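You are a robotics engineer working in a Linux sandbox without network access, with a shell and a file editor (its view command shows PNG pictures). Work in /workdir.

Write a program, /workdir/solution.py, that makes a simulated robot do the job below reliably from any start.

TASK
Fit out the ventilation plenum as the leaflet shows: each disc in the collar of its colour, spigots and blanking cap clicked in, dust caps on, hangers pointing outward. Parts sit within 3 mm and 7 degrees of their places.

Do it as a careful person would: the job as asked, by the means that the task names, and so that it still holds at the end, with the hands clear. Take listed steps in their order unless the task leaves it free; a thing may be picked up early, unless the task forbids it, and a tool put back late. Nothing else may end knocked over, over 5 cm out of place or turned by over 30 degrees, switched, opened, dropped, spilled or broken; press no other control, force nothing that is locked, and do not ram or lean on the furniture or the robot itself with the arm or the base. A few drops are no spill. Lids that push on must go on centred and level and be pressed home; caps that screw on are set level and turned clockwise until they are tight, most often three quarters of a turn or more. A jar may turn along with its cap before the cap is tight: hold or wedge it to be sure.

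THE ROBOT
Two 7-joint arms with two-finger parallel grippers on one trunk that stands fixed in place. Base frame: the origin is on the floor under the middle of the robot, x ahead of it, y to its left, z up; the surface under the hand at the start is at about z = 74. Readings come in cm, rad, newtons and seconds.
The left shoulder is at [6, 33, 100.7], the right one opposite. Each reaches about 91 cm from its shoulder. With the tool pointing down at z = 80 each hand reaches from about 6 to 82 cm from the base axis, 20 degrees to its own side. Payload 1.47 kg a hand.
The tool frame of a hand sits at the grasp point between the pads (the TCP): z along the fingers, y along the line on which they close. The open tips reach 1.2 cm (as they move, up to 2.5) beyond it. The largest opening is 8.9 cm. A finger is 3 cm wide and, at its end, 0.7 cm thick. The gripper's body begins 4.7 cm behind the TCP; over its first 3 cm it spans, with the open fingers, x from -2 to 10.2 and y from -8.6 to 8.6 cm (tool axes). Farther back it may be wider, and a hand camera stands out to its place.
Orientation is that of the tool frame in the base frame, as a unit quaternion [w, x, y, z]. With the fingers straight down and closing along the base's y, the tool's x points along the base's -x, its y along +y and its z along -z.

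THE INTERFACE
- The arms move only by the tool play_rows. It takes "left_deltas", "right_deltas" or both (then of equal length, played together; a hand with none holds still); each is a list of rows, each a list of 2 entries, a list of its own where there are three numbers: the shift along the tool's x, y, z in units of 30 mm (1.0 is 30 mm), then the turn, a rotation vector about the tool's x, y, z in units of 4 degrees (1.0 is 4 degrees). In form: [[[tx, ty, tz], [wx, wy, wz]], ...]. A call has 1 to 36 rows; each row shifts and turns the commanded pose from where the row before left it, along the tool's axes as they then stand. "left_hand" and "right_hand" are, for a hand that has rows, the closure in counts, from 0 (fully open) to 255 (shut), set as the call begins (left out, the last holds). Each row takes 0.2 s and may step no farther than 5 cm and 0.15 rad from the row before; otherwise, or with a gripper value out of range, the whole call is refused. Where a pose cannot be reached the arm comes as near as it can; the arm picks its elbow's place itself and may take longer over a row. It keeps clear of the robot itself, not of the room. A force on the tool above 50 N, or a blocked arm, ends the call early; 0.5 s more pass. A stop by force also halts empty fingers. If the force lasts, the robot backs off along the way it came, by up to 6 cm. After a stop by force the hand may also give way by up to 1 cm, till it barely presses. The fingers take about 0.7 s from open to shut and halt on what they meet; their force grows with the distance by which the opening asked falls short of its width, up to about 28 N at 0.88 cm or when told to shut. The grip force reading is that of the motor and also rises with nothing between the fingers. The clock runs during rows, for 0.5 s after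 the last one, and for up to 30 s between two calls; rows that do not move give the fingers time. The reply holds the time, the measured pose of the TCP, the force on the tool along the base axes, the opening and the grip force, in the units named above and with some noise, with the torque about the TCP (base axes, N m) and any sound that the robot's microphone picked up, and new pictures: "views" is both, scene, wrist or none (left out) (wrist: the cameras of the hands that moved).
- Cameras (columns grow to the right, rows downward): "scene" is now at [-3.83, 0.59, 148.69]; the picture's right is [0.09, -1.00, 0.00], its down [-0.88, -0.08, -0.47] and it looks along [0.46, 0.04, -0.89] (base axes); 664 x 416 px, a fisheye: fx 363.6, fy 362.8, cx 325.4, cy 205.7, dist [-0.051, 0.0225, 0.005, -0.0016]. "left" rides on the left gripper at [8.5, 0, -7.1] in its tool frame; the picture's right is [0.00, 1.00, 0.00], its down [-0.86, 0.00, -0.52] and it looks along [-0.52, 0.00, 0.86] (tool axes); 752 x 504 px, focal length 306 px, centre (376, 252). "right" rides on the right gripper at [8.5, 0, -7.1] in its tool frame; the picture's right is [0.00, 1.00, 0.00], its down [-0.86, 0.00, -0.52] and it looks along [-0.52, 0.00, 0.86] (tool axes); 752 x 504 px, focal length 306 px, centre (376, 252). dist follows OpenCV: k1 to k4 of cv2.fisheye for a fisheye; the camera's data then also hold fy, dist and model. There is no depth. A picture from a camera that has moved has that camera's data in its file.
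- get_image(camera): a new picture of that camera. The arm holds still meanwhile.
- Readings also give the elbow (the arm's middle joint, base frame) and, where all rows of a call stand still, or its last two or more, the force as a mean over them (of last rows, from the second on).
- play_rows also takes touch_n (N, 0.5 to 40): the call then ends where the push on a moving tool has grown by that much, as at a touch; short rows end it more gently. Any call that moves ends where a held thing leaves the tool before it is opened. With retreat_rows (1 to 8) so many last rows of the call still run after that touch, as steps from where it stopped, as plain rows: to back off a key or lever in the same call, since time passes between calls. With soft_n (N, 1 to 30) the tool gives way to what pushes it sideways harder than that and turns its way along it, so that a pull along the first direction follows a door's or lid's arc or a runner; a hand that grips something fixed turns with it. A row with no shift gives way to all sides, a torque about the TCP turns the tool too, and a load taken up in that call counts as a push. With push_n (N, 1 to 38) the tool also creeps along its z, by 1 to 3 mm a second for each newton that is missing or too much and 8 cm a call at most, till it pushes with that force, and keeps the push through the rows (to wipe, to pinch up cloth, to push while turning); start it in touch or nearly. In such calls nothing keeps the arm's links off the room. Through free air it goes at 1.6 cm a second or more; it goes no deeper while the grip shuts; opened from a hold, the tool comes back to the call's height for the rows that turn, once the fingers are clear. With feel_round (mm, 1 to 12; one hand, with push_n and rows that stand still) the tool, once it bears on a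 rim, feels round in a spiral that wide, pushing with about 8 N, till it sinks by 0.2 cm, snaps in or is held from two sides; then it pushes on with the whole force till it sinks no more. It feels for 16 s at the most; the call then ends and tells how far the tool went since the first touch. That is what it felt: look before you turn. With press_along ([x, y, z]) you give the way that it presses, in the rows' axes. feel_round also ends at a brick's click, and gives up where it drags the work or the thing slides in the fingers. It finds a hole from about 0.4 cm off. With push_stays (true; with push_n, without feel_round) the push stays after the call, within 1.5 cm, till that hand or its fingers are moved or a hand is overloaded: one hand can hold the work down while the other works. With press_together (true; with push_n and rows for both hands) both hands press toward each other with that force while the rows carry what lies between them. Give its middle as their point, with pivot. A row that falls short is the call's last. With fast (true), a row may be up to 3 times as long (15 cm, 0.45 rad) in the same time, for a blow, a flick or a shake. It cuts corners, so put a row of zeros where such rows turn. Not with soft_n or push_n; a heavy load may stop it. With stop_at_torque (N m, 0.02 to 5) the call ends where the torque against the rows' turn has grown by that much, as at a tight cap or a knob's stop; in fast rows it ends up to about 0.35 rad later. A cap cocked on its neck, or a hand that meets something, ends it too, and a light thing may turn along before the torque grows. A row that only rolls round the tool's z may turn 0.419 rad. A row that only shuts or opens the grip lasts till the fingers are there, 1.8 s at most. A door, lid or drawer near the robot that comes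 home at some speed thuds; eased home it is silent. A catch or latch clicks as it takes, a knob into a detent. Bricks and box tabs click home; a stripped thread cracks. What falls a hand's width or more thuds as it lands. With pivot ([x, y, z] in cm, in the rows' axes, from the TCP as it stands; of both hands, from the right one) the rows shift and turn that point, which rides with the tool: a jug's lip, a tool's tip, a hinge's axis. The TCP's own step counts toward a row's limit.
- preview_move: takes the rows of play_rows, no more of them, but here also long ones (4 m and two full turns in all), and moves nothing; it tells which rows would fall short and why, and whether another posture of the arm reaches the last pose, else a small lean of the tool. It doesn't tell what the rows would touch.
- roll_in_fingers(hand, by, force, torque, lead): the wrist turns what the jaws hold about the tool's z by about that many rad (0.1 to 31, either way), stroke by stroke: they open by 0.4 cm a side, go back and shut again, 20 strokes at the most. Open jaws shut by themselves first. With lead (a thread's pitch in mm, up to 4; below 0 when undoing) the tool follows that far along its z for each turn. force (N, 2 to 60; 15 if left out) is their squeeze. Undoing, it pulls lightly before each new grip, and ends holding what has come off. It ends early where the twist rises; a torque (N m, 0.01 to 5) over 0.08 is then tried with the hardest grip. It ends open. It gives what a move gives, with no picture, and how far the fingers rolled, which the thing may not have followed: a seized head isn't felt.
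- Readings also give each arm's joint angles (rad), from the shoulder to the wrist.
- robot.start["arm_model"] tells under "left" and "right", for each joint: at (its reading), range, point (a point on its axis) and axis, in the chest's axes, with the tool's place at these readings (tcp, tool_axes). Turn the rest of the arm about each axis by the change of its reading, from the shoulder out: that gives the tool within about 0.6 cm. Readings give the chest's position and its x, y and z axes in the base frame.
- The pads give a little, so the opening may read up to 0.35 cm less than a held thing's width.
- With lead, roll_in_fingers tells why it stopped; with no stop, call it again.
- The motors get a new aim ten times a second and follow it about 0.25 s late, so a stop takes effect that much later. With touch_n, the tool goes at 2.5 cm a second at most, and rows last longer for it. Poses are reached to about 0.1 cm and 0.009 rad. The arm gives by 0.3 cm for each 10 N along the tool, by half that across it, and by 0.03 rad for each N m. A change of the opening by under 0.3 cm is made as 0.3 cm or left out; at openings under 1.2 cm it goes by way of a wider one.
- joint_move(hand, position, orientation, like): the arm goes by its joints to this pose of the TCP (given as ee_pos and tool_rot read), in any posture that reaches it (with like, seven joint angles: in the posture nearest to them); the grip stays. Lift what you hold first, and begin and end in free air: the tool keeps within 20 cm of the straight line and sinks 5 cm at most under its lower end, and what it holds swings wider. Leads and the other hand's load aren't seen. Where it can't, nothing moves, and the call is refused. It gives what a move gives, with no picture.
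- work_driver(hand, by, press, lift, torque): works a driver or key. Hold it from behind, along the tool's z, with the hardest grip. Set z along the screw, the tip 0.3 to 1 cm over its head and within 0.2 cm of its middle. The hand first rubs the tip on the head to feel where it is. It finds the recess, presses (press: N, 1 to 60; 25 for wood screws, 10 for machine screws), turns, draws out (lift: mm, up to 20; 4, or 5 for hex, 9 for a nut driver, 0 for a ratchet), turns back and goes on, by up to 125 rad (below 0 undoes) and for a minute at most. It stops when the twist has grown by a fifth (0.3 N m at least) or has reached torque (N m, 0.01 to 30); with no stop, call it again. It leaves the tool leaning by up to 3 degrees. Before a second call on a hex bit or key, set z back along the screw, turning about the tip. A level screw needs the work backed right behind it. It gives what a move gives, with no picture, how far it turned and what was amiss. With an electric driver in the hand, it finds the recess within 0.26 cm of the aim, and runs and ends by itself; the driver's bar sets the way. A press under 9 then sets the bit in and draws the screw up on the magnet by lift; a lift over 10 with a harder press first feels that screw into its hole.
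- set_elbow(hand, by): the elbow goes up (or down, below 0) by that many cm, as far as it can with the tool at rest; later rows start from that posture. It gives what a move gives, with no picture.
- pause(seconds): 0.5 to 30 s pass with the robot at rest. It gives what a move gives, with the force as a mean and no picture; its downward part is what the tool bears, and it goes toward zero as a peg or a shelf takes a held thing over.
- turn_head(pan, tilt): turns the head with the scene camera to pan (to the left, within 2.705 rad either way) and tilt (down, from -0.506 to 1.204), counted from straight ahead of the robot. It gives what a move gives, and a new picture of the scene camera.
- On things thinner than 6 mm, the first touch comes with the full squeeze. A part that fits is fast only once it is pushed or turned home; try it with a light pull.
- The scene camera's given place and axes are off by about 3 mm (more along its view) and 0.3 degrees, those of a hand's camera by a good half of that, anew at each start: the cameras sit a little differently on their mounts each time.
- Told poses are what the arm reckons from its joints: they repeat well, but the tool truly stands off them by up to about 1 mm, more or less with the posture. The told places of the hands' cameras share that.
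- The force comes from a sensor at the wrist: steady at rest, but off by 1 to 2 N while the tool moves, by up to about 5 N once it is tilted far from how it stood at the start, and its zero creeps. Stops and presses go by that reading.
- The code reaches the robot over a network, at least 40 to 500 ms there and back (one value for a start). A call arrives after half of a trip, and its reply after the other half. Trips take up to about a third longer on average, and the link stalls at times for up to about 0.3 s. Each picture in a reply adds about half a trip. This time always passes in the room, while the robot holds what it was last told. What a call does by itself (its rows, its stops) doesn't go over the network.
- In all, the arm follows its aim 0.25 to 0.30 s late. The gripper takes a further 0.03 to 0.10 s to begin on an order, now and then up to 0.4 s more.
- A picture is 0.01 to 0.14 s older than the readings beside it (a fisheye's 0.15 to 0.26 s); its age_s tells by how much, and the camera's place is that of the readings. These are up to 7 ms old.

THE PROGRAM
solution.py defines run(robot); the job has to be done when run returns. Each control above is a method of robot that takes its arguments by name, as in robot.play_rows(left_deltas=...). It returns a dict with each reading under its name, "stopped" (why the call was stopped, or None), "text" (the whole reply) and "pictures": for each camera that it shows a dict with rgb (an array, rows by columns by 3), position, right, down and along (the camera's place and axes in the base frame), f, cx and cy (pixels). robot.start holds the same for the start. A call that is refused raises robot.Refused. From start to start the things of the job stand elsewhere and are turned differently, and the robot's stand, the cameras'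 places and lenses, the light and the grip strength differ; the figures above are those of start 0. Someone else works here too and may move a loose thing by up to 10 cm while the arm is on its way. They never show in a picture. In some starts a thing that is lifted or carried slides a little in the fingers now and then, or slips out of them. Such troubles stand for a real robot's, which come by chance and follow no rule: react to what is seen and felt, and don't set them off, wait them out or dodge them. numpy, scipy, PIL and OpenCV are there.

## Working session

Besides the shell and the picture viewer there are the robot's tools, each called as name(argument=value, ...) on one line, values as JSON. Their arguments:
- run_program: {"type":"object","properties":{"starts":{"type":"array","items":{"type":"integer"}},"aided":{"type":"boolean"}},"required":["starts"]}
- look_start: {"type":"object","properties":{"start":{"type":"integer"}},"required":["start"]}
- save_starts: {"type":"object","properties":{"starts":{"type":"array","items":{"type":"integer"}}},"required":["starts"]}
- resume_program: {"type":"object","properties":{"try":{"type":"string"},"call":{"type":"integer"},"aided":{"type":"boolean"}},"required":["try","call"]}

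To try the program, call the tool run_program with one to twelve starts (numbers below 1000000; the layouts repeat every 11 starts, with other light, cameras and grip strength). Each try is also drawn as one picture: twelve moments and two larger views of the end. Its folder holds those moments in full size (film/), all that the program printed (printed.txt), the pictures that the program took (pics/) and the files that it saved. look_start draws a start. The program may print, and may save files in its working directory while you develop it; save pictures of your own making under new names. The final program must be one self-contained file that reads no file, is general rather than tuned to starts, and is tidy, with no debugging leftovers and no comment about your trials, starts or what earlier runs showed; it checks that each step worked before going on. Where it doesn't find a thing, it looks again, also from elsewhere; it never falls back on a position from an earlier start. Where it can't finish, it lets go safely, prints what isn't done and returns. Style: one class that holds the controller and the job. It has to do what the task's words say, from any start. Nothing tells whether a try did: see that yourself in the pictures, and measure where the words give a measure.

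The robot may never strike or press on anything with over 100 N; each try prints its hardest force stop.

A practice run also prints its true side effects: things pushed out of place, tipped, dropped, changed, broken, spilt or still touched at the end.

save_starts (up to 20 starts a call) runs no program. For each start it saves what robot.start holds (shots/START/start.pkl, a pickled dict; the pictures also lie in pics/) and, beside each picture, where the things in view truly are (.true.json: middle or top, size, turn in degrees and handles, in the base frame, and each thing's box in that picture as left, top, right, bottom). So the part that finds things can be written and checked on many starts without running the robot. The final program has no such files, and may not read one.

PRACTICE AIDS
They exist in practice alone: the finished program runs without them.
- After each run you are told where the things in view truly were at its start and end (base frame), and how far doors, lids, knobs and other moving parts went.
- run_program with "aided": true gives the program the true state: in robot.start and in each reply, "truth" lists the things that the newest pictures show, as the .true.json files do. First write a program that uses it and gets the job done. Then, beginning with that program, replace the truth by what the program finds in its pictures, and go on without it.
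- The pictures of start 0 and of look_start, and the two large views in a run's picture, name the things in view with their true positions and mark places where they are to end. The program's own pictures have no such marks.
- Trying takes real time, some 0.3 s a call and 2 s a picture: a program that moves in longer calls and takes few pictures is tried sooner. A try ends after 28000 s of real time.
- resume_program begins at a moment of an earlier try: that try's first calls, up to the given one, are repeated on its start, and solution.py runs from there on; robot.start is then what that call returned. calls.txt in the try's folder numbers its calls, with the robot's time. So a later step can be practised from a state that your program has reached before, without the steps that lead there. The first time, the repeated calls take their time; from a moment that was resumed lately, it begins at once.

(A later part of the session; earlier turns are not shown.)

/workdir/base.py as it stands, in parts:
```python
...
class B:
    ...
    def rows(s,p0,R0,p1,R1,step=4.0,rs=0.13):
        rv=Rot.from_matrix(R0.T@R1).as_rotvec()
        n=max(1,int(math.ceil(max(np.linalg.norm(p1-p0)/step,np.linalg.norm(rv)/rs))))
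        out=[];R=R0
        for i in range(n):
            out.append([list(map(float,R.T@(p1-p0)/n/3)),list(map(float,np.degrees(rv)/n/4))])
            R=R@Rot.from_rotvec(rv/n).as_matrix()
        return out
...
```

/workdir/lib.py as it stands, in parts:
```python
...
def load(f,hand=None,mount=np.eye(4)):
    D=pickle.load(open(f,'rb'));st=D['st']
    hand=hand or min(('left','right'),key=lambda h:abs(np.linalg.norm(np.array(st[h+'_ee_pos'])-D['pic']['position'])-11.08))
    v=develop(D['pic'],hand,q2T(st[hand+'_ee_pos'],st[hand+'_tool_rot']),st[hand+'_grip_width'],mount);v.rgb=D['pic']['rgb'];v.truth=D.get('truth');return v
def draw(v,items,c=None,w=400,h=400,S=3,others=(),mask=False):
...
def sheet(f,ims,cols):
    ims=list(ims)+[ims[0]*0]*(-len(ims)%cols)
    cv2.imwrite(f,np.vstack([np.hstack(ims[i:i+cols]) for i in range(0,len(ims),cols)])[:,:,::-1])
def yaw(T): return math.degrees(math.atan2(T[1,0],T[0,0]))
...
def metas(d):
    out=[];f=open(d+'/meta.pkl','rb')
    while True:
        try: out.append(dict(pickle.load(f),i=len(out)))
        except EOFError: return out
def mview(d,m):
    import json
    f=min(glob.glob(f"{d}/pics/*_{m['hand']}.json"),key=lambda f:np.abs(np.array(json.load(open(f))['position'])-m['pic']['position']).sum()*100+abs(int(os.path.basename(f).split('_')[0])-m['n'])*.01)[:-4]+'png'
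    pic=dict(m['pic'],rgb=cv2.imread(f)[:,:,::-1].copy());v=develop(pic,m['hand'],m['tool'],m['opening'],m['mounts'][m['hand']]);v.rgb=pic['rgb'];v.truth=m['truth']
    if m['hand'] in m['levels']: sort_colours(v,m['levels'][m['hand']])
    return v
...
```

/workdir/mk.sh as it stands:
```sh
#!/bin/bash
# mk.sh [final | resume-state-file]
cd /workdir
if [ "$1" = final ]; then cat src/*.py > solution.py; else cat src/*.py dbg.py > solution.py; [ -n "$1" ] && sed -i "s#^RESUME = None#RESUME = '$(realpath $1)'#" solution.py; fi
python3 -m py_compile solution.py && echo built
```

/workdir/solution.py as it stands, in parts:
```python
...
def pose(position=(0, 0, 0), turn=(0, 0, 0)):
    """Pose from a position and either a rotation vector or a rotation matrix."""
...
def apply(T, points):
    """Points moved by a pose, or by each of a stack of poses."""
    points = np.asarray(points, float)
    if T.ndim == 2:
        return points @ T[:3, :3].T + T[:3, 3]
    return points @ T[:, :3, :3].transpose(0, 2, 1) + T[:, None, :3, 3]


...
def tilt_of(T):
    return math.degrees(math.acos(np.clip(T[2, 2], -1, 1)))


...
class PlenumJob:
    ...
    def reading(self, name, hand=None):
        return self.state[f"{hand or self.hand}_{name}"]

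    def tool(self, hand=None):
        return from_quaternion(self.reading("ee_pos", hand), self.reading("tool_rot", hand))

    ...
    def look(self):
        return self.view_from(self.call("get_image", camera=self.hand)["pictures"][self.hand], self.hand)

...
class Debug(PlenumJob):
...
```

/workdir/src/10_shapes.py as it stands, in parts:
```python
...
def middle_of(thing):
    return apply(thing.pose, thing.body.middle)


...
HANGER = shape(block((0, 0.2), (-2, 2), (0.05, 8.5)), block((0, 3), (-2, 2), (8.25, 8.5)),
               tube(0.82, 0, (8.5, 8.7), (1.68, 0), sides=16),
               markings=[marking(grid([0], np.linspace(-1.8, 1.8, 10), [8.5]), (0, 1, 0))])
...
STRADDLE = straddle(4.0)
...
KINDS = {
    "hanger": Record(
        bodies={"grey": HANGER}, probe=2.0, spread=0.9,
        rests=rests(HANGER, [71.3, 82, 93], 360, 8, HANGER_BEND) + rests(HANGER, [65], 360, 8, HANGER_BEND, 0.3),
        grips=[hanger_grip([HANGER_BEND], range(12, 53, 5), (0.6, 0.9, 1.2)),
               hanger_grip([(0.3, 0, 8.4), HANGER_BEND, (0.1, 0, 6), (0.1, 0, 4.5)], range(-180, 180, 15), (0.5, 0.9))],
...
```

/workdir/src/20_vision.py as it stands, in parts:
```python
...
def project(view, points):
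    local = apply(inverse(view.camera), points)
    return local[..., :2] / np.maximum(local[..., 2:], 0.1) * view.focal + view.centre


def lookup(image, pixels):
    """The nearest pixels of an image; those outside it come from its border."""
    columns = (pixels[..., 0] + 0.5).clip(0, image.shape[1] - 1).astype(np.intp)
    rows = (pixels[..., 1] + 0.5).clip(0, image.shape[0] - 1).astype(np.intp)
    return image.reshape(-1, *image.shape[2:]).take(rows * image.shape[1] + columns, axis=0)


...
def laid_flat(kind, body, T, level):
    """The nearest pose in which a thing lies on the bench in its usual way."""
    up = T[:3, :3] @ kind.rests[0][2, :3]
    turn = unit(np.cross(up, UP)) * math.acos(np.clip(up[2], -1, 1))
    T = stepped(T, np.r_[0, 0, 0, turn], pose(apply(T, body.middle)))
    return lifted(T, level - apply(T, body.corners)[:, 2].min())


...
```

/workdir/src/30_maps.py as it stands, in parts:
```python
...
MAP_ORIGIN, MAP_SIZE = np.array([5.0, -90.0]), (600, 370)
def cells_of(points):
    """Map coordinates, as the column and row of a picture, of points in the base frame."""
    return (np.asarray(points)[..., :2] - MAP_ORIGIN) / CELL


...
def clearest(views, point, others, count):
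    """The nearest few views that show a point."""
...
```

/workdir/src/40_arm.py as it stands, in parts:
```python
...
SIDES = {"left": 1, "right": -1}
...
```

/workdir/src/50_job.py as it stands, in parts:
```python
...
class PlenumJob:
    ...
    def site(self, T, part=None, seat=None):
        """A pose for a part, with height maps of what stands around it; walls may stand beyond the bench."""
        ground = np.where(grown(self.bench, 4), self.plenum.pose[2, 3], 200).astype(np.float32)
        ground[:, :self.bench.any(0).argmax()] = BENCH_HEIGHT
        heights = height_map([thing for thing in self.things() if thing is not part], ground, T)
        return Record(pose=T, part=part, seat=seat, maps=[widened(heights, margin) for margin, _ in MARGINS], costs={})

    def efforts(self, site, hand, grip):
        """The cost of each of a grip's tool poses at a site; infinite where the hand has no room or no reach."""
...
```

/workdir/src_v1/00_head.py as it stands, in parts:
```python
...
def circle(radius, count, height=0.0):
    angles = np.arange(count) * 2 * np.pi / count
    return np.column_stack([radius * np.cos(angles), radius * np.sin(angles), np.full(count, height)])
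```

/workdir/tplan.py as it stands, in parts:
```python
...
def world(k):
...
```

```bash
cd /workdir; awk 'NR>=36 && NR<=62' runs/009_start2/log.txt | cut -c1-330; python3 sm.py runs/009_start1 runs/009_start2 | cut -c1-260
```

```text
  31   42.6  . get_ camera=left > l [ 47.08  42.17 107.23] F[-0.2, 0.0, -0.5] w8.87 
  31   42.6  take_stock([14], arr(600, 370))
  31   42.6  = take_stock: None cpu 11.1
  31   42.6  parts orange disc (74.77,-19.53,74.01 y1 t0.0); purple disc (49.72,19.70,73.99 y17 t0.0); yellow disc (69.42,33.76,73.94 y0 t0.0); blue disc (64.31,19.32,74.02 y43 t0.0); green disc (55.82,-41.63,73.98 y-0 t0.0); red dust cap (44.53,-5.28,74.00 y132 t0.0); red dust cap (73.03,12.22,74.03 y30 t0.0); red dust cap (39.
  31   42.6 = find_workplace: None cpu 15.7
  31   42.6 fixtures (57.51,-1.04,74.01 y0 t0.0) (81.67,-4.56,74.09 y-2 t0.0) (66.26,-27.52,73.95 y0 t0.0)
  31   42.6 do_step(hanger)
  31   42.6  plan([2])
  31   42.6  = plan: drag(9.3 right (69.00,-15.30,74.21 y72 t71.3) -> (70.74,-16.10,74.21 y52 t71.3)) cpu 5.9
  31   42.6  drag(drag(9.3 right (69.00,-15.30,74.21 y72 t71.3) -> (70.74,-16.10,74.21 y52 t71.3)))
  31   42.6   park()
  32   63.9    . play left=[4] > l [ 31.07  37.89 111.1 ] F[0.2, 0.1, -0.4] w8.87 q[-0.8 -0.8  0.4  2.2  0.3  1.7 -0.5] e[ -5.  18. 124.] 
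  33   66.3    . join  > l [ 31.01  37.95 111.02] F[-0.1, -0.1, -0.1] w8.87 
  34   69.1   . play right=[10] right_hand=139 > r [70.83 -9.98 88.16] F[0.3, 0.0, 0.5] w4.03 q[ 0.1  0.8  0.3  1.1 -0.1  1.1  0.7] e[ 30. -28. 117.] 
  34   69.1   locate(grey hanger (69.00,-15.30,74.21 y72 t71.3))
  35   69.1    . get_ camera=right > r [70.83 -9.98 88.16] F[0.3, 0.0, 0.5] w4.03 
  35   69.1    fit (68.90,-15.30,74.21 y72 t71.3) -> (68.84,-15.22,73.86 y92 t68.7) sup 0.69
  35   69.1    fit (69.05,-15.33,74.20 y74 t71.3) -> (69.04,-15.39,74.21 y74 t71.3) sup 0.48
  35   69.1   TRUE err [-0.3  -0.1  -0.38] yaw 1.3 tilt 68.7/71
  36   70.9   . play right=[4] > r [71.1 -9.6 83.3] F[0.2, -0.1, 0.3] w4.03 q[ 0.1  1.   0.3  1.  -0.1  1.2  0.6] e[ 33. -28. 112.] 
  37   74.1   . play right=[14] touch_n=3 > r [71.06 -9.59 78.57] F[0.1, -0.3, 0.7] w4.03 stopped in row 13 (right hand): the force on the tool changed by as much as was asked; the commanded pose now lies on the row's line, as far along as 
  38   77.5   . play right=[14] push_n=5 > r [ 74.53 -11.36  78.35] F[-1.1, 0.5, 5.2] w4.03 
  39   78.8   . play right=[3] > r [ 74.58 -11.4   86.15] F[0.1, 0.1, 0.3] w4.03 q[0.1 1.1 0.2 0.8 0.  1.3 0.9] e[ 33. -28. 111.] 
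  39   78.8  look_around([ 73.59 -12.46  74.19])
  40   79.9   . play right=[3] > r [ 74.35 -11.42  92.94] F[0.0, 0.0, -0.3] w4.03 q[ 0.2  1.1  0.2  0.4 -0.   1.5  0.9] e[ 34. -27. 109.] right hand out of reach, approached as far as the arm can: row 2 (row 2: the arm is stretched; short by 2.4 cm and 0.0 rad)
  41   81.3   . play right=[6] right_hand=0 > r [ 74.21 -11.56  93.43] F[0.0, -0.1, 0.2] w8.87 q[ 0.2  1.1  0.2  0.4 -0.   1.6  0.9] e[ 34. -27. 108.] right hand out of reach, approached as far as the arm can: row 1 (row 1: the arm is stretched; short by 2.5 cm and 0.0 rad)
  42   81.3   . get_ camera=right > r [ 74.21 -11.56  93.43] F[0.0, -0.1, 0.2] w8.87 
== runs/009_start1

30 l grey hanger c2.6 (61,-30)  L34 s.62 s.62 E[4,-1,0]y0.4t71.3/71 prior[-0.6,-4.9,-0.8] s.54 H[-1,4,-2]y0.3t0.3/5 s.78 s.50 E[0,-2,0]y0.0t0.0/2
44 r orange disc c1.1 (73,-24) VIA L0 s.78 s.72 E[2,0,0]y-0.5 !! plan: RuntimeError('there is no way to take the part') look_around([ 50.94 -27.98  87 !! plan: RuntimeError('there is no way to take the part') look_around([ 51.78 -24.53  99 !! plan: RuntimeErro
128 r orange disc c0.4 (51,-28)  L0 s.77 s.76 E[0,2,0]y0.3 s.26 H[0,1,0]y0.3t0.2/0 s.84 s.71 E[0,1,0]y0.0
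142 r green disc c0.1 (50,-57)  L0 s.80 s.73 E[2,0,0]y0.4 s.31 H[0,2,0]y0.2t0.6/1 s.84 s.72 E[0,0,0]y0.0
155 l purple disc c0.5 (54,41)  L0 s.78 s.73 E[1,0,0]y0.2 s.52 H[-1,1,-4]y-0.0t0.1/0 s.85 s.71 E[1,0,0]y-3.0
170 l yellow disc c0.6 (77,19)  L10 s.79 s.79 E[0,0,0]y-0.2 s.59 H[-1,0,-3]y-0.0t0.3/0 s.83 s.76 E[0,1,0]y0.0
183 l blue disc c1.0 (61,26)  L10 s.79 s.79 E[1,0,0]y0.2 !! pick: RuntimeError('the fingers missed the part') look_around([60.67 26.42 75.07
196 l blue disc c1.1 (57,31)  L10 s.80 s.80 E[0,-1,0]y-0.0 s.63 H[0,1,-3]y0.1t0.4/1 s.80 s.73 E[0,-1,0]y5.0
210 l black blanking cap c0.8 (66,37)  L0 s.71 s.73 E[1,-1,0]y2.1 s.65 H[1,0,0]y-0.2t4.9/0 s.81 P! s.70 E[0,0,0]y0.0
223 l grey spigot c0.2 (47,27)  L0 s.72 s.73 E[1,0,0] s.72 H[-1,0,-2]t0.3/0 s.83 FEEL[-0.06, 0.07, -0.54] P! s.71 E[0,0,0]
239 l grey spigot c0.1 (42,4)  L0 s.71 s.70 E[0,-1,0] s.73 H[1,0,0]t0.2/0 s.78 P! s.73 E[1,0,0]
253 r grey spigot c0.4 (50,-49)  L0 s.70 s.72 E[1,-1,0] s.62 s.82 P! s.74
267 l grey spigot c1.0 (74,4)  L10 s.73 s.67 E[0,0,0] s.65 H[0,1,-2]t0.5/0 s.80 P! s.76 E[1,0,0]
281 r grey spigot c1.5 (81,-44)  L10 s.76 s.70 s.49 s.80 P! s.72
295 r red dust cap c0.3 (56,-38)  L0 s.79 s.78 E[2,0,1]y-0.3 prior[0.1,1.8,4.4] s.43 H[0,-1,-4]y-0.2t0.1/1 s.82 s.74 E[0,-1,0]y0.0
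309 r red dust cap c0.3 (42,-6)  L0 s.76 s.77 E[0,1,1]y0.6 s.69 H[1,0,-1]y-0.0t0.3/0 s.83 s.76 E[0,0,0]y0.0
322 l red dust cap c0.7 (69,18)  L0 s.76 s.76 E[0,0,1]y0.6 s.61 H[0,1,-2]y0.3t0.1/0 s.83 s.75 E[0,1,0]y0.0
337 l red dust cap c0.9 (48,15)  L0 s.75 s.74 E[0,0,1]y-0.3 s.72 H[0,1,-2]y0.2t0.3/0 s.80 s.73 E[0,0,0]y0.0
352 r red dust cap c1.1 (42,-35)  L0 s.79 s.81 E[0,-1,1]y0.5 s.72 H[1,0,-1]y0.2t0.5/0 s.83 s.74 E[0,0,0]y0.0
== runs/009_start2

31 drag(drag(9.3 right (69.00,-15.30,74.21 y72 t71.3) -> (70.74,-16.10,74.21 y52 t71.3))) s.69 s.48 E[-3,-1,-4]y1.3t68.7/71 look_around([ 73.59 -12.46  74
48 r grey hanger c6.1 (71,-16) VIA L4 s.72 s.70 E[-2,-3,0]y0.5t71.3/71
58 r grey hanger c1.3 (47,12)  L34 s.48 s.57 E[-1,-1,-1]y-0.0t71.3/71 !! line_up: RuntimeError('the part left the fingers') !! insert: RuntimeError('the part left the fingers') look_around([54.54 -9.55 93.62
71 drag(drag(15.9 right (58.44,-22.42,74.23 y42 t71.3) -> (58.91,-26.78,74.23 y82 t71.3))) s.66 s.62 E[-3,-2,-1]y-0.1t71.3/71 look_around([ 59.54 -22.19  74
84 drag(drag(9.7 right (58.61,-26.86,74.23 y75 t71.3) -> (56.61,-32.86,74.23 y75 t71.3))) s.64 s.55 E[-1,-3,-1]y-2.5t70.0/71 look_around([ 57.79 -28.39  74
97 r grey hanger c5.6 (57,-33) VIA L4 s.81 s.80 E[-1,-3,-1]y0.4t71.3/71
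106 l grey hanger c1.9 (48,-17)  L34 s.65 s.64 E[2,0,-1]y-0.5t71.3/71 prior[-0.8,-1.4,-3.8] s.64 H[0,0,-1]y0.5t0.4/0 s.80 s.51 E[-1,-2,0]y0.0t0.0/2 search_bench(0) search_bench(60) search_bench(-60)
173 r orange disc c0.4 (75,-20)  L10 s.73 s.73 E[0,0,0]y0.4 s.41 H[0,0,0]y-0.0t0.1/0 s.88 s.64 E[-2,1,0]y0.0
186 r green disc c0.4 (56,-42)  L10 s.80 s.80 E[0,-1,0]y0.3 s.55 H[-1,-1,-3]y0.1t0.1/0 s.83 s.69 E[-2,-2,0]y0.0
199 l yellow disc c0.4 (69,34)  L1 s.81 s.76 E[0,-1,0]y-0.1 s.49 H[-2,0,-4]y-0.0t0.5/1 s.86 s.77 E[0,-1,0]y2.0
215 l purple disc c0.3 (50,20)  L0 s.77 s.70 E[0,-1,0]y-0.7 s.52 H[-2,0,-4]y-0.7t4.9/0 s.83 FEEL[-0.1, 0.09, -1.3] s.71 E[-1,1,0]y0.0
232 l blue disc c0.9 (64,19)  L10 s.81 s.81 E[0,-2,0]y0.2 s.61 H[-2,-1,-3]y-0.3t0.4/1 s.81 s.69 E[-1,0,0]y-1.0
247 l black blanking cap c0.9 (80,34)  L10 s.64 s.66 E[0,-2,0]y2.4 s.58 H[-1,-1,-2]y-0.7t0.3/1 s.84 P! s.69 E[-1,0,0]y0.0
260 l grey spigot c0.3 (51,39)  L0 s.70 s.70 E[1,-1,0] s.71 H[-1,0,0]t0.4/0 s.80 P! s.71 E[-1,0,0]
273 l grey spigot c0.1 (41,9)  L0 s.71 s.69 E[0,0,0] s.67 H[0,-1,0]t0.5/0 s.76 P! s.65 E[0,0,0]
286 l grey spigot c0.3 (75,23)  L0 s.69 s.67 E[0,-1,0] s.73 H[0,-2,0]t0.3/0 s.81 P! s.72 E[-1,0,0]
300 r grey spigot c0.4 (66,-41)  L0 s.71 s.71 s.74 s.80 P! s.72
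314 r grey spigot c0.1 (53,-22)  L0 s.70 s.69 E[0,-1,0] s.68 H[-2,0,-1]t0.4/1 s.75 P! s.71 E[0,-1,0]
327 r red dust cap c0.2 (41,-8)  L0 s.76 s.77 E[0,-1,0]y-0.2 s.66 H[0,-1,-1]y-0.1t0.3/0 s.83 s.74 E[-1,-1,0]y0.0
340 r red dust cap c0.4 (45,-45)  L0 s.77 s.77 E[1,-1,0]y0.1 s.68 H[0,-1,-1]y0.1t0.2/0 s.85 s.72 E[-1,-1,0]y1.0
353 r red dust cap c0.6 (49,-32)  L0 s.75 s.75 E[0,-1,0]y-0.6 s.67 H[0,-2,-2]y-0.0t0.4/1 s.85 s.75 E[0,-1,0]y0.0
367 l red dust cap c1.0 (73,12)  L0 s.78 s.77 E[-1,-1,0]y-0.1 s.66 H[-1,0,-2]y0.1t0.5/0 s.82 s.76 E[-1,0,0]y-1.0
381 l red dust cap c1.0 (40,24)  L0 s.80 s.77 E[0,-1,0]y-1.6 s.71 H[0,0,-2]y0.2t0.2/0 s.83 s.75 E[-1,0,0]y0.0
```

```bash
cd /workdir; ls runs/009_start2/state*; cat > exp.py <<'EOF'

# experiment: stop after the first insertion attempt
class Stop(Exception): pass
_play = Debug.play
def play(self, rows, opening=None, **options):
    if self.held and options.get('fast') and len(rows) > 8:
        T = self.tool(); 
        for r in rows:
            T = T @ pose(np.array(r[0]) * 3, np.radians(np.array(r[1]) * 4)); P = T @ self.held.in_hand
            c = apply(P, self.held.part.body.corners); print('row', T[:3,3], 'lowest', c[c[:,2].argmin()], 'turn', np.linalg.norm(r[1]) * 4)
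    return _play(self, rows, opening, **options)
Debug.play = play
def _stop(self, *a): raise Stop()
Debug.enter = _stop
_la = Debug.look_around
def la(self, place):
    _la(self, place); raise Stop()
Debug.look_around = la
EOF
./mk.sh runs/009_start2/state_58.pkl; cat exp.py >> solution.py
```

```text
runs/009_start2/state_106.pkl
runs/009_start2/state_120.pkl
runs/009_start2/state_186.pkl
runs/009_start2/state_199.pkl
runs/009_start2/state_215.pkl
runs/009_start2/state_232.pkl
runs/009_start2/state_247.pkl
runs/009_start2/state_260.pkl
runs/009_start2/state_273.pkl
runs/009_start2/state_286.pkl
runs/009_start2/state_300.pkl
runs/009_start2/state_31.pkl
runs/009_start2/state_314.pkl
runs/009_start2/state_327.pkl
runs/009_start2/state_340.pkl
runs/009_start2/state_353.pkl
runs/009_start2/state_367.pkl
runs/009_start2/state_381.pkl
runs/009_start2/state_395.pkl
runs/009_start2/state_58.pkl
built
```

resume_program(try="009_start2", call=58, aided=true)

```text
start 2: the program ran to its end; ended at 133 s after 13 calls; force stops 0; side effects: none; picture: runs/010_start2/film.png
truly, at the start (base frame, cm): green restrictor disc middle [55.8, -41.5, 75.1], turned -120.0 degrees; red dust cap middle [44.5, -5.2, 75.6], turned -47.0 degrees; blue restrictor disc middle [64.3, 19.4, 75.1], turned -17.0 degrees; red dust cap middle [49.1, -32.2, 75.6], turned 14.0 degrees; yellow restrictor disc middle [69.5, 33.9, 75.1], turned 60.0 degrees; red dust cap middle [39.6, 24.0, 75.6], turned 45.0 degrees; purple restrictor disc middle [49.7, 19.8, 75.1], turned -103.0 degrees; red dust cap middle [73.1, 12.3, 75.6], turned -150.0 degrees; orange restrictor disc middle [74.8, -19.5, 75.1], turned 121.0 degrees; red dust cap middle [45.4, -44.7, 75.6],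 turned 84.0 degrees; hanger bracket middle [70.4, -10.8, 74.4], turned 91.0 degrees; hanger bracket middle [62.0, -19.2, 74.2], turned 42.0 degrees; duct spigot middle [75.0, 23.0, 76.7], turned -81.0 degrees; black blanking cap middle [80.1, 34.5, 75.6], turned -4.0 degrees; duct spigot middle [51.0, 39.6, 76.7], turned -157.0 degrees; duct spigot middle [41.6, 5.6, 76.7], turned 26.0 degrees
truly, at the end (base frame, cm): green restrictor disc middle [55.8, -41.5, 75.1], turned -120.0 degrees; red dust cap middle [44.5, -5.2, 75.6], turned -47.0 degrees; blue restrictor disc middle [64.3, 19.4, 75.1], turned -17.0 degrees; red dust cap middle [49.1, -32.2, 75.6], turned 14.0 degrees; yellow restrictor disc middle [69.5, 33.9, 75.1], turned 60.0 degrees; red dust cap middle [39.6, 24.0, 75.6], turned 45.0 degrees; purple restrictor disc middle [49.7, 19.8, 75.1], turned -103.0 degrees; red dust cap middle [73.1, 12.3, 75.6], turned -150.0 degrees; orange restrictor disc middle [74.8, -19.5, 75.1], turned 121.0 degrees; red dust cap middle [45.4, -44.7, 75.6], turned 84.0 degrees; hanger bracket middle [53.9, -5.1, 83.8], turned 101.0 degrees; hanger bracket middle [62.0, -19.2, 74.2], turned 42.0 degrees; duct spigot middle [75.0, 23.0, 76.7], turned -81.0 degrees; black blanking cap middle [80.1, 34.5, 75.6], turned -4.0 degrees; duct spigot middle [51.0, 39.6, 76.7], turned -157.0 degrees; duct spigot middle [41.6, 5.6, 76.7], turned 26.0 degrees
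row [39.92 15.53 79.92] lowest [47.61 13.43 76.29] turn 0.0
row [39.92 15.53 84.58] lowest [47.61 13.43 80.95] turn 0.0
row [39.92 15.53 87.14] lowest [47.61 13.43 83.51] turn 0.0
row [40.51 14.51 87.25] lowest [48.21 12.66 83.51] turn 4.502799134513652
row [41.5  12.81 88.36] lowest [49.17 11.37 84.38] turn 7.504308295617112
row [43.28  9.75 89.49] lowest [50.7   8.99 84.91] turn 13.505505729016171
row [45.26  6.35 90.34] lowest [52.12  6.21 84.91] turn 15.005269345554913
row [47.63  2.27 91.47] lowest [53.41  2.63 84.91] turn 18.00396579551041
row [50.   -1.81 92.52] lowest [54.29 -1.25 84.91] turn 18.00396579551041
row [52.37 -5.89 93.3 ] lowest [54.83 -5.39 84.91] turn 18.003965795510407
row [54.35 -9.29 93.63] lowest [55.11 -9.03 84.91] turn 15.005269345554913
row [ 56.13 -12.34  93.63] lowest [ 55.32 -12.4   84.91] turn 13.50550572901617
row [ 57.12 -14.04  93.5 ] lowest [ 55.45 -14.32  84.91] turn 7.504308295617015
row [ 57.51 -14.72  93.23] lowest [ 55.51 -14.89  84.71] turn 3.001910702547497
hanger: the part left the fingers
Traceback (most recent call last):
  File "solution.py", line 1465, in run
    try: JOB.run()
         ~~~~~~~^^
  File "solution.py", line 1374, in run
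    self.do_step(name)
    ~~~~~~~~~~~~^^^^^^
  File "solution.py", line 1451, in g
    try: out = f(self, *a, **k)
               ~^^^^^^^^^^^^^^^
  File "solution.py", line 1350, in do_step
    self.look_around(place)
    ~~~~~~~~~~~~~~~~^^^^^^^
  File "solution.py", line 1484, in la
    _la(self, place); raise Stop()
                      ^^^^^^^^^^^^
<run_path>.Stop

t 133.3 calls 71 cpu 5 MB 103
```

```bash
cd /workdir; grep -A3 "line_up((" runs/010_start2/log.txt | cut -c1-300; ./mk.sh runs/009_start2/state_58.pkl; cat exp.py >> solution.py; cat >> solution.py <<'EOF'
_lu = Debug.line_up
def lu(self, goal):
    global CLEARANCE
    CLEARANCE = 8.0
    return _lu(self, goal)
Debug.line_up = lu
EOF
```

```text
  63  121.5   line_up((57.51,-14.89,76.96 y-90 t0.0))
  64  124.5    . play right=[14] > r [54.47 -9.49 93.57] F[-0.2, 0.0, 0.4] w0.0 q[ 0.5  0.5  0.2  1.5 -0.6  1.5 -0.3] e[ 22. -23. 124.] stopped in row 12 (right hand): the held thing left the tool; the commanded pose is now the measured one
  64  124.5   !! line_up: RuntimeError('the part left the fingers')
  64  124.5  !! insert: RuntimeError('the part left the fingers')
built
```

resume_program(try="009_start2", call=58, aided=true)

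```text
start 2: the program ran to its end; ended at 126 s after 7 calls; force stops 0; side effects: vp hanger0 is still touched; picture: runs/011_start2/film.png
truly, at the start (base frame, cm): green restrictor disc middle [55.8, -41.5, 75.1], turned -120.0 degrees; red dust cap middle [44.5, -5.2, 75.6], turned -47.0 degrees; blue restrictor disc middle [64.3, 19.4, 75.1], turned -17.0 degrees; red dust cap middle [49.1, -32.2, 75.6], turned 14.0 degrees; yellow restrictor disc middle [69.5, 33.9, 75.1], turned 60.0 degrees; red dust cap middle [39.6, 24.0, 75.6], turned 45.0 degrees; purple restrictor disc middle [49.7, 19.8, 75.1], turned -103.0 degrees; red dust cap middle [73.1, 12.3, 75.6], turned -150.0 degrees; orange restrictor disc middle [74.8, -19.5, 75.1], turned 121.0 degrees; red dust cap middle [45.4, -44.7, 75.6], turned 84.0 degrees; hanger bracket middle [70.4, -10.8, 74.4], turned 91.0 degrees; hanger bracket middle [62.0, -19.2, 74.2], turned 42.0 degrees; duct spigot middle [75.0, 23.0, 76.7], turned -81.0 degrees; black blanking cap middle [80.1, 34.5, 75.6], turned -4.0 degrees; duct spigot middle [51.0, 39.6, 76.7], turned -157.0 degrees; duct spigot middle [41.6, 5.6, 76.7], turned 26.0 degrees
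truly, at the end (base frame, cm): green restrictor disc middle [55.8, -41.5, 75.1], turned -120.0 degrees; red dust cap middle [44.5, -5.2, 75.6], turned -47.0 degrees; blue restrictor disc middle [64.3, 19.4, 75.1], turned -17.0 degrees; red dust cap middle [49.1, -32.2, 75.6], turned 14.0 degrees; yellow restrictor disc middle [69.5, 33.9, 75.1], turned 60.0 degrees; red dust cap middle [39.6, 24.0, 75.6], turned 45.0 degrees; purple restrictor disc middle [49.7, 19.8, 75.1], turned -103.0 degrees; red dust cap middle [73.1, 12.3, 75.6], turned -150.0 degrees; orange restrictor disc middle [74.8, -19.5, 75.1], turned 121.0 degrees; red dust cap middle [45.4, -44.7, 75.6], turned 84.0 degrees; hanger bracket middle [57.5, -16.4, 95.3], turned -90.0 degrees; hanger bracket middle [62.0, -19.2, 74.2], turned 42.0 degrees; duct spigot middle [75.0, 23.0, 76.7], turned -81.0 degrees; black blanking cap middle [80.1, 34.5, 75.6], turned -4.0 degrees; duct spigot middle [51.0, 39.6, 76.7], turned -157.0 degrees; duct spigot middle [41.6, 5.6, 76.7], turned 26.0 degrees
row [39.87 15.59 79.66] lowest [38.28 14.22 76.61] turn 0.0
row [39.87 15.59 85.54] lowest [38.28 14.22 82.49] turn 0.0
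row [39.87 15.59 91.42] lowest [38.28 14.22 88.37] turn 0.0
row [39.87 15.59 93.88] lowest [38.28 14.22 90.83] turn 0.0
row [40.46 14.57 93.99] lowest [40.68 16.51 90.84] turn 4.591063632501521
row [41.46 12.86 94.27] lowest [49.37 11.27 90.91] turn 7.651342198397546
row [43.24  9.79 94.95] lowest [50.93  8.87 90.91] turn 13.769703208508789
row [45.22  6.38 95.91] lowest [52.38  6.06 90.91] turn 15.298647389017045
row [47.6   2.28 97.18] lowest [53.68  2.45 90.91] turn 18.35553402209799
row [49.98 -1.82 98.36] lowest [54.53 -1.43 90.91] turn 18.355534022098034
row [52.36 -5.91 99.23] lowest [55.01 -5.56 90.91] turn 18.355534022097988
row [54.34 -9.32 99.6 ] lowest [55.22 -9.14 90.91] turn 15.298647389017091
row [ 56.12 -12.39  99.62] lowest [ 55.37 -12.46  90.91] turn 13.769703208508789
row [ 57.12 -14.1   99.49] lowest [ 55.47 -14.33  90.91] turn 7.651342198397545
row [ 57.51 -14.78  99.41] lowest [ 55.51 -14.89  90.91] turn 3.060762900992242
Traceback (most recent call last):
  File "solution.py", line 1465, in run
    try: JOB.run()
         ~~~~~~~^^
  File "solution.py", line 1374, in run
    self.do_step(name)
    ~~~~~~~~~~~~^^^^^^
  File "solution.py", line 1451, in g
    try: out = f(self, *a, **k)
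               ~^^^^^^^^^^^^^^^
  File "solution.py", line 1360, in do_step
    self.insert(plan.target.seat, plan.goal)
    ~~~~~~~~~~~^^^^^^^^^^^^^^^^^^^^^^^^^^^^^
  File "solution.py", line 1451, in g
    try: out = f(self, *a, **k)
               ~^^^^^^^^^^^^^^^
  File "solution.py", line 1316, in insert
    if not self.enter(home):
           ~~~~~~~~~~^^^^^^
  File "solution.py", line 1480, in _stop
    def _stop(self, *a): raise Stop()
                         ^^^^^^^^^^^^
<run_path>.Stop

t 125.3 calls 65 cpu 1 MB 93
```

```bash
cd /workdir; ./mk.sh runs/009_start2/state_58.pkl; cat exp.py >> solution.py; cat >> solution.py <<'EOF'
def play(self, rows, opening=None, **options):
    if self.held and options.get('fast') and len(rows) > 8:
        _play(self, rows[:7], opening, **options); self.look()
        for r in rows[7:]:
            rep = _play(self, [r], opening, **options); print(self.tool()[:3,3], self.reading('contact_force'), self.reading('ft_torque'), self.reading('grip_width')); self.look()
            print([ (t['centre'], t['tilt']) for t in self.truth if 'hanger' in t['name']], apply(self.tool() @ self.held.in_hand, [1.5, 0, 4.25]), tilt_of(self.tool() @ self.held.in_hand))
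        return rep
    return _play(self, rows, opening, **options)
Debug.play = play
EOF
```

```text
built
```

resume_program(try="009_start2", call=58, aided=true)

```text
start 2: the program ran to its end; ended at 134 s after 22 calls; force stops 0; side effects: vp hanger0 is still touched; picture: runs/012_start2/film.png
truly, at the start (base frame, cm): green restrictor disc middle [55.8, -41.5, 75.1], turned -120.0 degrees; red dust cap middle [44.5, -5.2, 75.6], turned -47.0 degrees; blue restrictor disc middle [64.3, 19.4, 75.1], turned -17.0 degrees; red dust cap middle [49.1, -32.2, 75.6], turned 14.0 degrees; yellow restrictor disc middle [69.5, 33.9, 75.1], turned 60.0 degrees; red dust cap middle [39.6, 24.0, 75.6], turned 45.0 degrees; purple restrictor disc middle [49.7, 19.8, 75.1], turned -103.0 degrees; red dust cap middle [73.1, 12.3, 75.6], turned -150.0 degrees; orange restrictor disc middle [74.8, -19.5, 75.1], turned 121.0 degrees; red dust cap middle [45.4, -44.7, 75.6], turned 84.0 degrees; hanger bracket middle [70.4, -10.8, 74.4], turned 91.0 degrees; hanger bracket middle [62.0, -19.2, 74.2], turned 42.0 degrees; duct spigot middle [75.0, 23.0, 76.7], turned -81.0 degrees; black blanking cap middle [80.1, 34.5, 75.6], turned -4.0 degrees; duct spigot middle [51.0, 39.6, 76.7], turned -157.0 degrees; duct spigot middle [41.6, 5.6, 76.7], turned 26.0 degrees
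truly, at the end (base frame, cm): green restrictor disc middle [55.8, -41.5, 75.1], turned -120.0 degrees; red dust cap middle [44.5, -5.2, 75.6], turned -47.0 degrees; blue restrictor disc middle [64.3, 19.4, 75.1], turned -17.0 degrees; red dust cap middle [49.1, -32.2, 75.6], turned 14.0 degrees; yellow restrictor disc middle [69.5, 33.9, 75.1], turned 60.0 degrees; red dust cap middle [39.6, 24.0, 75.6], turned 45.0 degrees; purple restrictor disc middle [49.7, 19.8, 75.1], turned -103.0 degrees; red dust cap middle [73.1, 12.3, 75.6], turned -150.0 degrees; orange restrictor disc middle [74.8, -19.5, 75.1], turned 121.0 degrees; red dust cap middle [45.4, -44.7, 75.6], turned 84.0 degrees; hanger bracket middle [57.5, -16.5, 89.2], turned -90.0 degrees; hanger bracket middle [62.0, -19.2, 74.2], turned 42.0 degrees; duct spigot middle [75.0, 23.0, 76.7], turned -81.0 degrees; black blanking cap middle [80.1, 34.5, 75.6], turned -4.0 degrees; duct spigot middle [51.0, 39.6, 76.7], turned -157.0 degrees; duct spigot middle [41.6, 5.6, 76.7], turned 26.0 degrees
[47.58  2.31 91.3 ] [0.5, -0.3, -0.8] [0.07, 0.09, -0.03] 4.0
[([50.0, 0.7, 87.9], 53), ([62.0, -19.2, 74.2], 71)] [50.22  0.69 87.78] 53.81116243632519
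[49.94 -1.83 92.48] [0.0, -0.4, -1.0] [0.07, 0.02, -0.01] 4.0
[([51.9, -3.4, 88.8], 42), ([62.0, -19.2, 74.2], 71)] [52.11 -3.4  88.63] 42.66545911065654
[52.34 -5.93 93.3 ] [-0.1, 0.1, -0.9] [0.01, 0.02, 0.0] 4.0
[([53.7, -7.5, 89.4], 30), ([62.0, -19.2, 74.2], 71)] [53.93 -7.5  89.18] 30.11601061417083
[54.37 -9.32 93.75] [0.6, -0.5, -0.8] [0.09, 0.09, -0.05] 4.0
[([55.3, -11.0, 89.7], 19), ([62.0, -19.2, 74.2], 71)] [ 55.38 -10.92  89.46] 18.870186153750918
[ 56.15 -12.38  93.75] [0.3, -0.3, -0.9] [0.06, 0.06, -0.04] 4.0
[([56.5, -14.0, 89.6], 8), ([62.0, -19.2, 74.2], 71)] [ 56.57 -13.97  89.36] 8.006747096053811
[ 57.17 -14.15  93.59] [-0.1, 0.2, -0.8] [0.03, 0.01, 0.0] 4.0
[([57.3, -15.8, 89.5], 2), ([62.0, -19.2, 74.2], 71)] [ 57.28 -15.76  89.19] 2.180807274915511
[ 57.54 -14.77  93.33] [0.4, 0.4, -0.7] [0.01, 0.07, -0.05] 4.0
[([57.5, -16.5, 89.2], 1), ([62.0, -19.2, 74.2], 71)] [ 57.53 -16.4   88.93] 0.2046714292775142
Traceback (most recent call last):
  File "solution.py", line 1465, in run
    try: JOB.run()
         ~~~~~~~^^
  File "solution.py", line 1374, in run
    self.do_step(name)
    ~~~~~~~~~~~~^^^^^^
  File "solution.py", line 1451, in g
    try: out = f(self, *a, **k)
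               ~^^^^^^^^^^^^^^^
  File "solution.py", line 1360, in do_step
    self.insert(plan.target.seat, plan.goal)
    ~~~~~~~~~~~^^^^^^^^^^^^^^^^^^^^^^^^^^^^^
  File "solution.py", line 1451, in g
    try: out = f(self, *a, **k)
               ~^^^^^^^^^^^^^^^
  File "solution.py", line 1316, in insert
    if not self.enter(home):
           ~~~~~~~~~~^^^^^^
  File "solution.py", line 1480, in _stop
    def _stop(self, *a): raise Stop()
                         ^^^^^^^^^^^^
<run_path>.Stop

t 133.4 calls 80 cpu 1 MB 97
```

```bash
cd /workdir; sed -i "s/^            c = apply(P, self.held.part.body.corners); print.*$/            pass/" exp.py; ./mk.sh runs/009_start2/state_58.pkl; cat exp.py >> solution.py; cat >> solution.py <<'EOF'
_lu = Debug.line_up
def lu(self, goal):
    global CLEARANCE
    CLEARANCE = 3.5
    return _lu(self, goal)
Debug.line_up = lu
traceback.format_exc = lambda: ''
EOF
```

```text
built
```

resume_program(try="009_start2", call=58, aided=true)

```text
start 2: the program ran to its end; ended at 125 s after 7 calls; force stops 0; side effects: vp hanger0 is still touched; picture: runs/013_start2/film.png
truly, at the start (base frame, cm): green restrictor disc middle [55.8, -41.5, 75.1], turned -120.0 degrees; red dust cap middle [44.5, -5.2, 75.6], turned -47.0 degrees; blue restrictor disc middle [64.3, 19.4, 75.1], turned -17.0 degrees; red dust cap middle [49.1, -32.2, 75.6], turned 14.0 degrees; yellow restrictor disc middle [69.5, 33.9, 75.1], turned 60.0 degrees; red dust cap middle [39.6, 24.0, 75.6], turned 45.0 degrees; purple restrictor disc middle [49.7, 19.8, 75.1], turned -103.0 degrees; red dust cap middle [73.1, 12.3, 75.6], turned -150.0 degrees; orange restrictor disc middle [74.8, -19.5, 75.1], turned 121.0 degrees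; red dust cap middle [45.4, -44.7, 75.6], turned 84.0 degrees; hanger bracket middle [70.4, -10.8, 74.4], turned 91.0 degrees; hanger bracket middle [62.0, -19.2, 74.2], turned 42.0 degrees; duct spigot middle [75.0, 23.0, 76.7], turned -81.0 degrees; black blanking cap middle [80.1, 34.5, 75.6], turned -4.0 degrees; duct spigot middle [51.0, 39.6, 76.7], turned -157.0 degrees; duct spigot middle [41.6, 5.6, 76.7], turned 26.0 degrees
truly, at the end (base frame, cm): green restrictor disc middle [55.8, -41.5, 75.1], turned -120.0 degrees; red dust cap middle [44.5, -5.2, 75.6], turned -47.0 degrees; blue restrictor disc middle [64.3, 19.4, 75.1], turned -17.0 degrees; red dust cap middle [49.1, -32.2, 75.6], turned 14.0 degrees; yellow restrictor disc middle [69.5, 33.9, 75.1], turned 60.0 degrees; red dust cap middle [39.6, 24.0, 75.6], turned 45.0 degrees; purple restrictor disc middle [49.7, 19.8, 75.1], turned -103.0 degrees; red dust cap middle [73.1, 12.3, 75.6], turned -150.0 degrees; orange restrictor disc middle [74.8, -19.5, 75.1], turned 121.0 degrees; red dust cap middle [45.4, -44.7, 75.6], turned 84.0 degrees; hanger bracket middle [57.3, -16.4, 90.7], turned -91.0 degrees; hanger bracket middle [62.0, -19.2, 74.2], turned 42.0 degrees; duct spigot middle [75.0, 23.0, 76.7], turned -81.0 degrees; black blanking cap middle [80.1, 34.5, 75.6], turned -4.0 degrees; duct spigot middle [51.0, 39.6, 76.7], turned -157.0 degrees; duct spigot middle [41.6, 5.6, 76.7], turned 26.0 degrees

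t 125.2 calls 65 cpu 1 MB 96
```

```bash
cd /workdir; ./mk.sh runs/009_start2/state_58.pkl; cat exp.py >> solution.py; cat >> solution.py <<'EOF'
_lu = Debug.line_up
def lu(self, goal):
    global eased
    def eased(way):
        shifts = np.linalg.norm(np.diff(way[:, :3, 3], axis=0), axis=1)
        turns = np.linalg.norm(np.diff(way[:, :3, :3], axis=0), axis=(1, 2)) / math.sqrt(2)
        done = np.r_[0, np.cumsum(np.maximum(shifts / 4, turns / 0.14))]
        if done[-1] < 0.003:
            return []
        shares = np.linspace(0, 1, math.ceil(done[-1] + 0.8) + 1)[1:]
        return list(way[np.searchsorted(done, (3 - 2 * shares) * shares ** 2 * done[-1] - 1e-9)])
    return _lu(self, goal)
Debug.line_up = lu
traceback.format_exc = lambda: ''
EOF
```

```text
built
```

resume_program(try="009_start2", call=58, aided=true)

```text
start 2: the program ran to its end; ended at 127 s after 7 calls; force stops 0; side effects: vp hanger0 is still touched; picture: runs/014_start2/film.png
truly, at the start (base frame, cm): green restrictor disc middle [55.8, -41.5, 75.1], turned -120.0 degrees; red dust cap middle [44.5, -5.2, 75.6], turned -47.0 degrees; blue restrictor disc middle [64.3, 19.4, 75.1], turned -17.0 degrees; red dust cap middle [49.1, -32.2, 75.6], turned 14.0 degrees; yellow restrictor disc middle [69.5, 33.9, 75.1], turned 60.0 degrees; red dust cap middle [39.6, 24.0, 75.6], turned 45.0 degrees; purple restrictor disc middle [49.7, 19.8, 75.1], turned -103.0 degrees; red dust cap middle [73.1, 12.3, 75.6], turned -150.0 degrees; orange restrictor disc middle [74.8, -19.5, 75.1], turned 121.0 degrees; red dust cap middle [45.4, -44.7, 75.6], turned 84.0 degrees; hanger bracket middle [70.4, -10.8, 74.4], turned 91.0 degrees; hanger bracket middle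 [62.0, -19.2, 74.2], turned 42.0 degrees; duct spigot middle [75.0, 23.0, 76.7], turned -81.0 degrees; black blanking cap middle [80.1, 34.5, 75.6], turned -4.0 degrees; duct spigot middle [51.0, 39.6, 76.7], turned -157.0 degrees; duct spigot middle [41.6, 5.6, 76.7], turned 26.0 degrees
truly, at the end (base frame, cm): green restrictor disc middle [55.8, -41.5, 75.1], turned -120.0 degrees; red dust cap middle [44.5, -5.2, 75.6], turned -47.0 degrees; blue restrictor disc middle [64.3, 19.4, 75.1], turned -17.0 degrees; red dust cap middle [49.1, -32.2, 75.6], turned 14.0 degrees; yellow restrictor disc middle [69.5, 33.9, 75.1], turned 60.0 degrees; red dust cap middle [39.6, 24.0, 75.6], turned 45.0 degrees; purple restrictor disc middle [49.7, 19.8, 75.1], turned -103.0 degrees; red dust cap middle [73.1, 12.3, 75.6], turned -150.0 degrees; orange restrictor disc middle [74.8, -19.5, 75.1], turned 121.0 degrees; red dust cap middle [45.4, -44.7, 75.6], turned 84.0 degrees; hanger bracket middle [57.5, -16.3, 89.1], turned -91.0 degrees; hanger bracket middle [62.0, -19.2, 74.2], turned 42.0 degrees; duct spigot middle [75.0, 23.0, 76.7], turned -81.0 degrees; black blanking cap middle [80.1, 34.5, 75.6], turned -4.0 degrees; duct spigot middle [51.0, 39.6, 76.7], turned -157.0 degrees; duct spigot middle [41.6, 5.6, 76.7], turned 26.0 degrees

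t 126.6 calls 65 cpu 1 MB 95
```

```bash
cd /workdir; cat > u6.py <<'EOF'
from lib import *
import tplan
def job(k, statefile):
    J=tplan.world(k);D=pickle.load(open(statefile,'rb'))
    def dress(p): return p and Record(**vars(p), kind=tplan.KINDS[p.name], body=tplan.KINDS[p.name].bodies[p.colour])
    J.fixtures=D['fixtures'];J.plenum=J.fixtures[0];J.parts=[dress(p) for p in D['parts']];J.seats=D['seats'];J.bench=np.unpackbits(D['bench']).reshape(MAP_SIZE)>0
    for s in J.seats: s.part=dress(s.part)
    return J
if __name__=='__main__':
    J=job(1,'runs/009_start1/state_55.pkl')
    print([ (f.pose[:3,3],yaw(f.pose)) for f in J.fixtures])
    for p in J.parts: print(p.name,p.pose[:3,3],yaw(p.pose),tilt_of(p.pose))
    h=[p for p in J.parts if p.name=='hanger'][0];src=J.site(h.pose,h)
    for hand in SIDES: print(hand,np.isfinite(J.efforts(src,hand,STRADDLE)).sum(),np.isfinite(src.costs[id(STRADDLE)]).sum())
    flat=laid_flat(h.kind,h.body,h.pose,74);o=apply(flat,h.body.edges[:,0]);print('overlaps',(lookup(src.maps[0],cells_of(o))>o[:,2]+.1).sum())
    im=cv2.applyColorMap(((src.maps[0]-74)*20).clip(0,255).astype(np.uint8),cv2.COLORMAP_VIRIDIS);im=cv2.resize(im,None,fx=6,fy=6,interpolation=0)
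    for q in cells_of(o)*6+3: cv2.circle(im,(int(q[0]),int(q[1])),1,(255,255,255))
    c=(cells_of(middle_of(h))*6).astype(int);cv2.imwrite('v/a.png',im[c[1]-400:c[1]+400,c[0]-400:c[0]+400])
EOF
export OMP_NUM_THREADS=1 OPENBLAS_NUM_THREADS=1; python3 u6.py; grep -n "plan\b\|look_around(" runs/009_start1/log.txt | sed -n 1,12p | cut -c1-200; ls runs/009_start1/pics | grep png | sed -n 14,30p
```

```text
[(array([57.61, -6.01, 74.05]), 0.035712604589012896), (array([83.58, -9.43, 74.12]), -9.197352470734208), (array([ 66.33, -32.5 ,  74.02]), -0.11376096596619745)]
disc [54.14 40.96 74.  ] 8.274084599675252 8.537736462515939e-07
disc [77.23 19.15 74.03] 12.8024163236813 0.0
disc [60.67 26.42 73.97] 45.08404650722258 0.0
disc [ 49.66 -57.42  74.01] -4.76968120976404 0.0
dust cap [47.99 15.38 74.05] 29.24960555004857 0.0
dust cap [68.6  17.55 74.05] 30.751879656148752 0.0
dust cap [42.28 -6.4  74.07] 115.04798749593282 0.0
dust cap [ 55.98 -38.45  74.06] 49.629051656061094 8.537736462515939e-07
dust cap [ 42.37 -34.79  74.06] 122.51985808720735 8.537736462515939e-07
spigot [42.18  4.08 74.08] -2.8533960204536326 3.91248236030638e-06
spigot [46.8  27.43 74.05] 0.3840421866958126 1.4787793334710982e-06
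spigot [ 49.63 -48.66  74.08] 0.1379310001255565 8.537736462515939e-07
spigot [ 80.77 -44.27  74.1 ] 0.34884437960472153 1.4787793334710982e-06
spigot [73.93  4.39 74.09] -0.27117072190682423 2.091309789151873e-06
blanking cap [66.15 37.37 74.02] 101.63849997260789 0.0
hanger [69.41 -7.59 77.05] 90.13551080165756 103.5545894773245
disc [ 51.   -28.    74.05] -1.0523378412572102e-46 0.0
left 0 0
right 0 0
overlaps 0
42:  30   53.0  plan([2])
43:  30   53.0  = plan: plan(2.6 left grey hanger (60.57,-29.50,74.19 y170 t71.3) -> (57.60,7.84,77.00 y90 t0.0) seat w4.0 lean 34) cpu 0.1
44:  30   53.0  pick(plan(2.6 left grey hanger (60.57,-29.50,74.19 y170 t71.3) -> (57.60,7.84,77.00 y90 t0.0) seat w4.0 lean 34))
54:  35   80.7  = pick: plan(2.4 left grey hanger (60.61,-29.50,74.24 y169 t71.3) -> (57.60,7.84,77.00 y90 t0.0) seat w4.0 lean 34) cpu 0.2
80:  44   98.3  plan([1])
81:  44   98.3  = plan: plan(1.1 right orange disc (73.10,-23.52,74.06 y20 t0.0) -> (51.00,-28.00,74.05 y-0 t0.0) VIA w1.2 lean 0) cpu 1.4
82:  44   98.3  pick(plan(1.1 right orange disc (73.10,-23.52,74.06 y20 t0.0) -> (51.00,-28.00,74.05 y-0 t0.0) VIA w1.2 lean 0))
95:  51  115.7  = pick: plan(0.1 right orange disc (73.20,-23.52,74.04 y20 t0.0) -> (51.00,-28.00,74.05 y-0 t0.0) VIA w1.2 lean 0) cpu 0.2
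103:  55  125.0  plan([1])
104:  55  125.0  !! plan: RuntimeError('there is no way to take the part')
105:  55  125.0  look_around([ 50.94 -27.98  87.16])
115:  62  135.8  plan([1])
036_left.png
039_left.png
042_left.png
049_left.png
058_left.png
063_right.png
077_right.png
079_right.png
081_right.png
084_right.png
086_right.png
088_right.png
091_right.png
093_right.png
095_right.png
098_right.png
100_right.png
```

View /workdir/v/a.png

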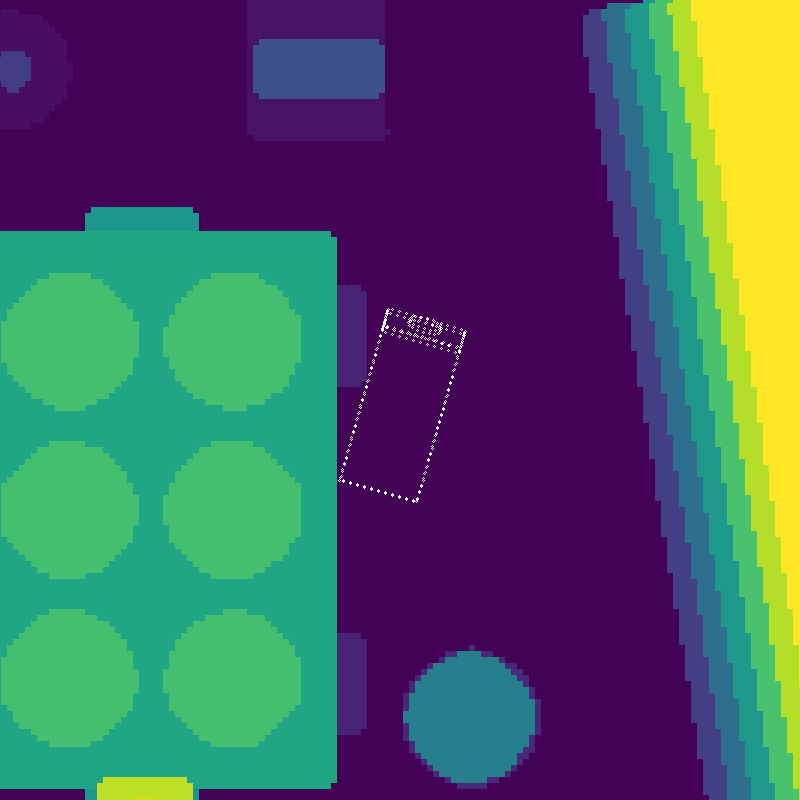

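```bash
cd /workdir; cat > u7.py <<'EOF'
from lib import *
import u6
d='runs/009_start1';ms=metas(d);J=u6.job(1,d+'/state_55.pkl');h=[p for p in J.parts if p.name=='hanger'][0]
mounts=ms[-1]['mounts'];levels=ms[-1]['levels']
vs=[mview(d,dict(m,mounts=mounts,levels=levels)) for m in ms if m['n']<=30]
t=[t for m in ms[:12] for t in m['truth'] if 'hanger' in t['name'] and t['centre'][0]>68][0];print(t)
near=clearest(vs,middle_of(h),[J.plenum],6)
sheet('v/a.png',[draw(v,[(HANGER,h.pose)],S=4,others=[J.plenum]) for v in near]+[draw(v,[],c=project(v,middle_of(h)),S=4) for v in near],len(near))
EOF
export OMP_NUM_THREADS=1 OPENBLAS_NUM_THREADS=1; python3 u7.py
```

```text
{'name': 'hanger bracket', 'centre': [70.5, -11.6, 74.2], 'size': [3.0, 4.0, 8.5], 'yaw': 106.0, 'tilt': 71, 'foot_top_z': [71.4, 77.0]}
```

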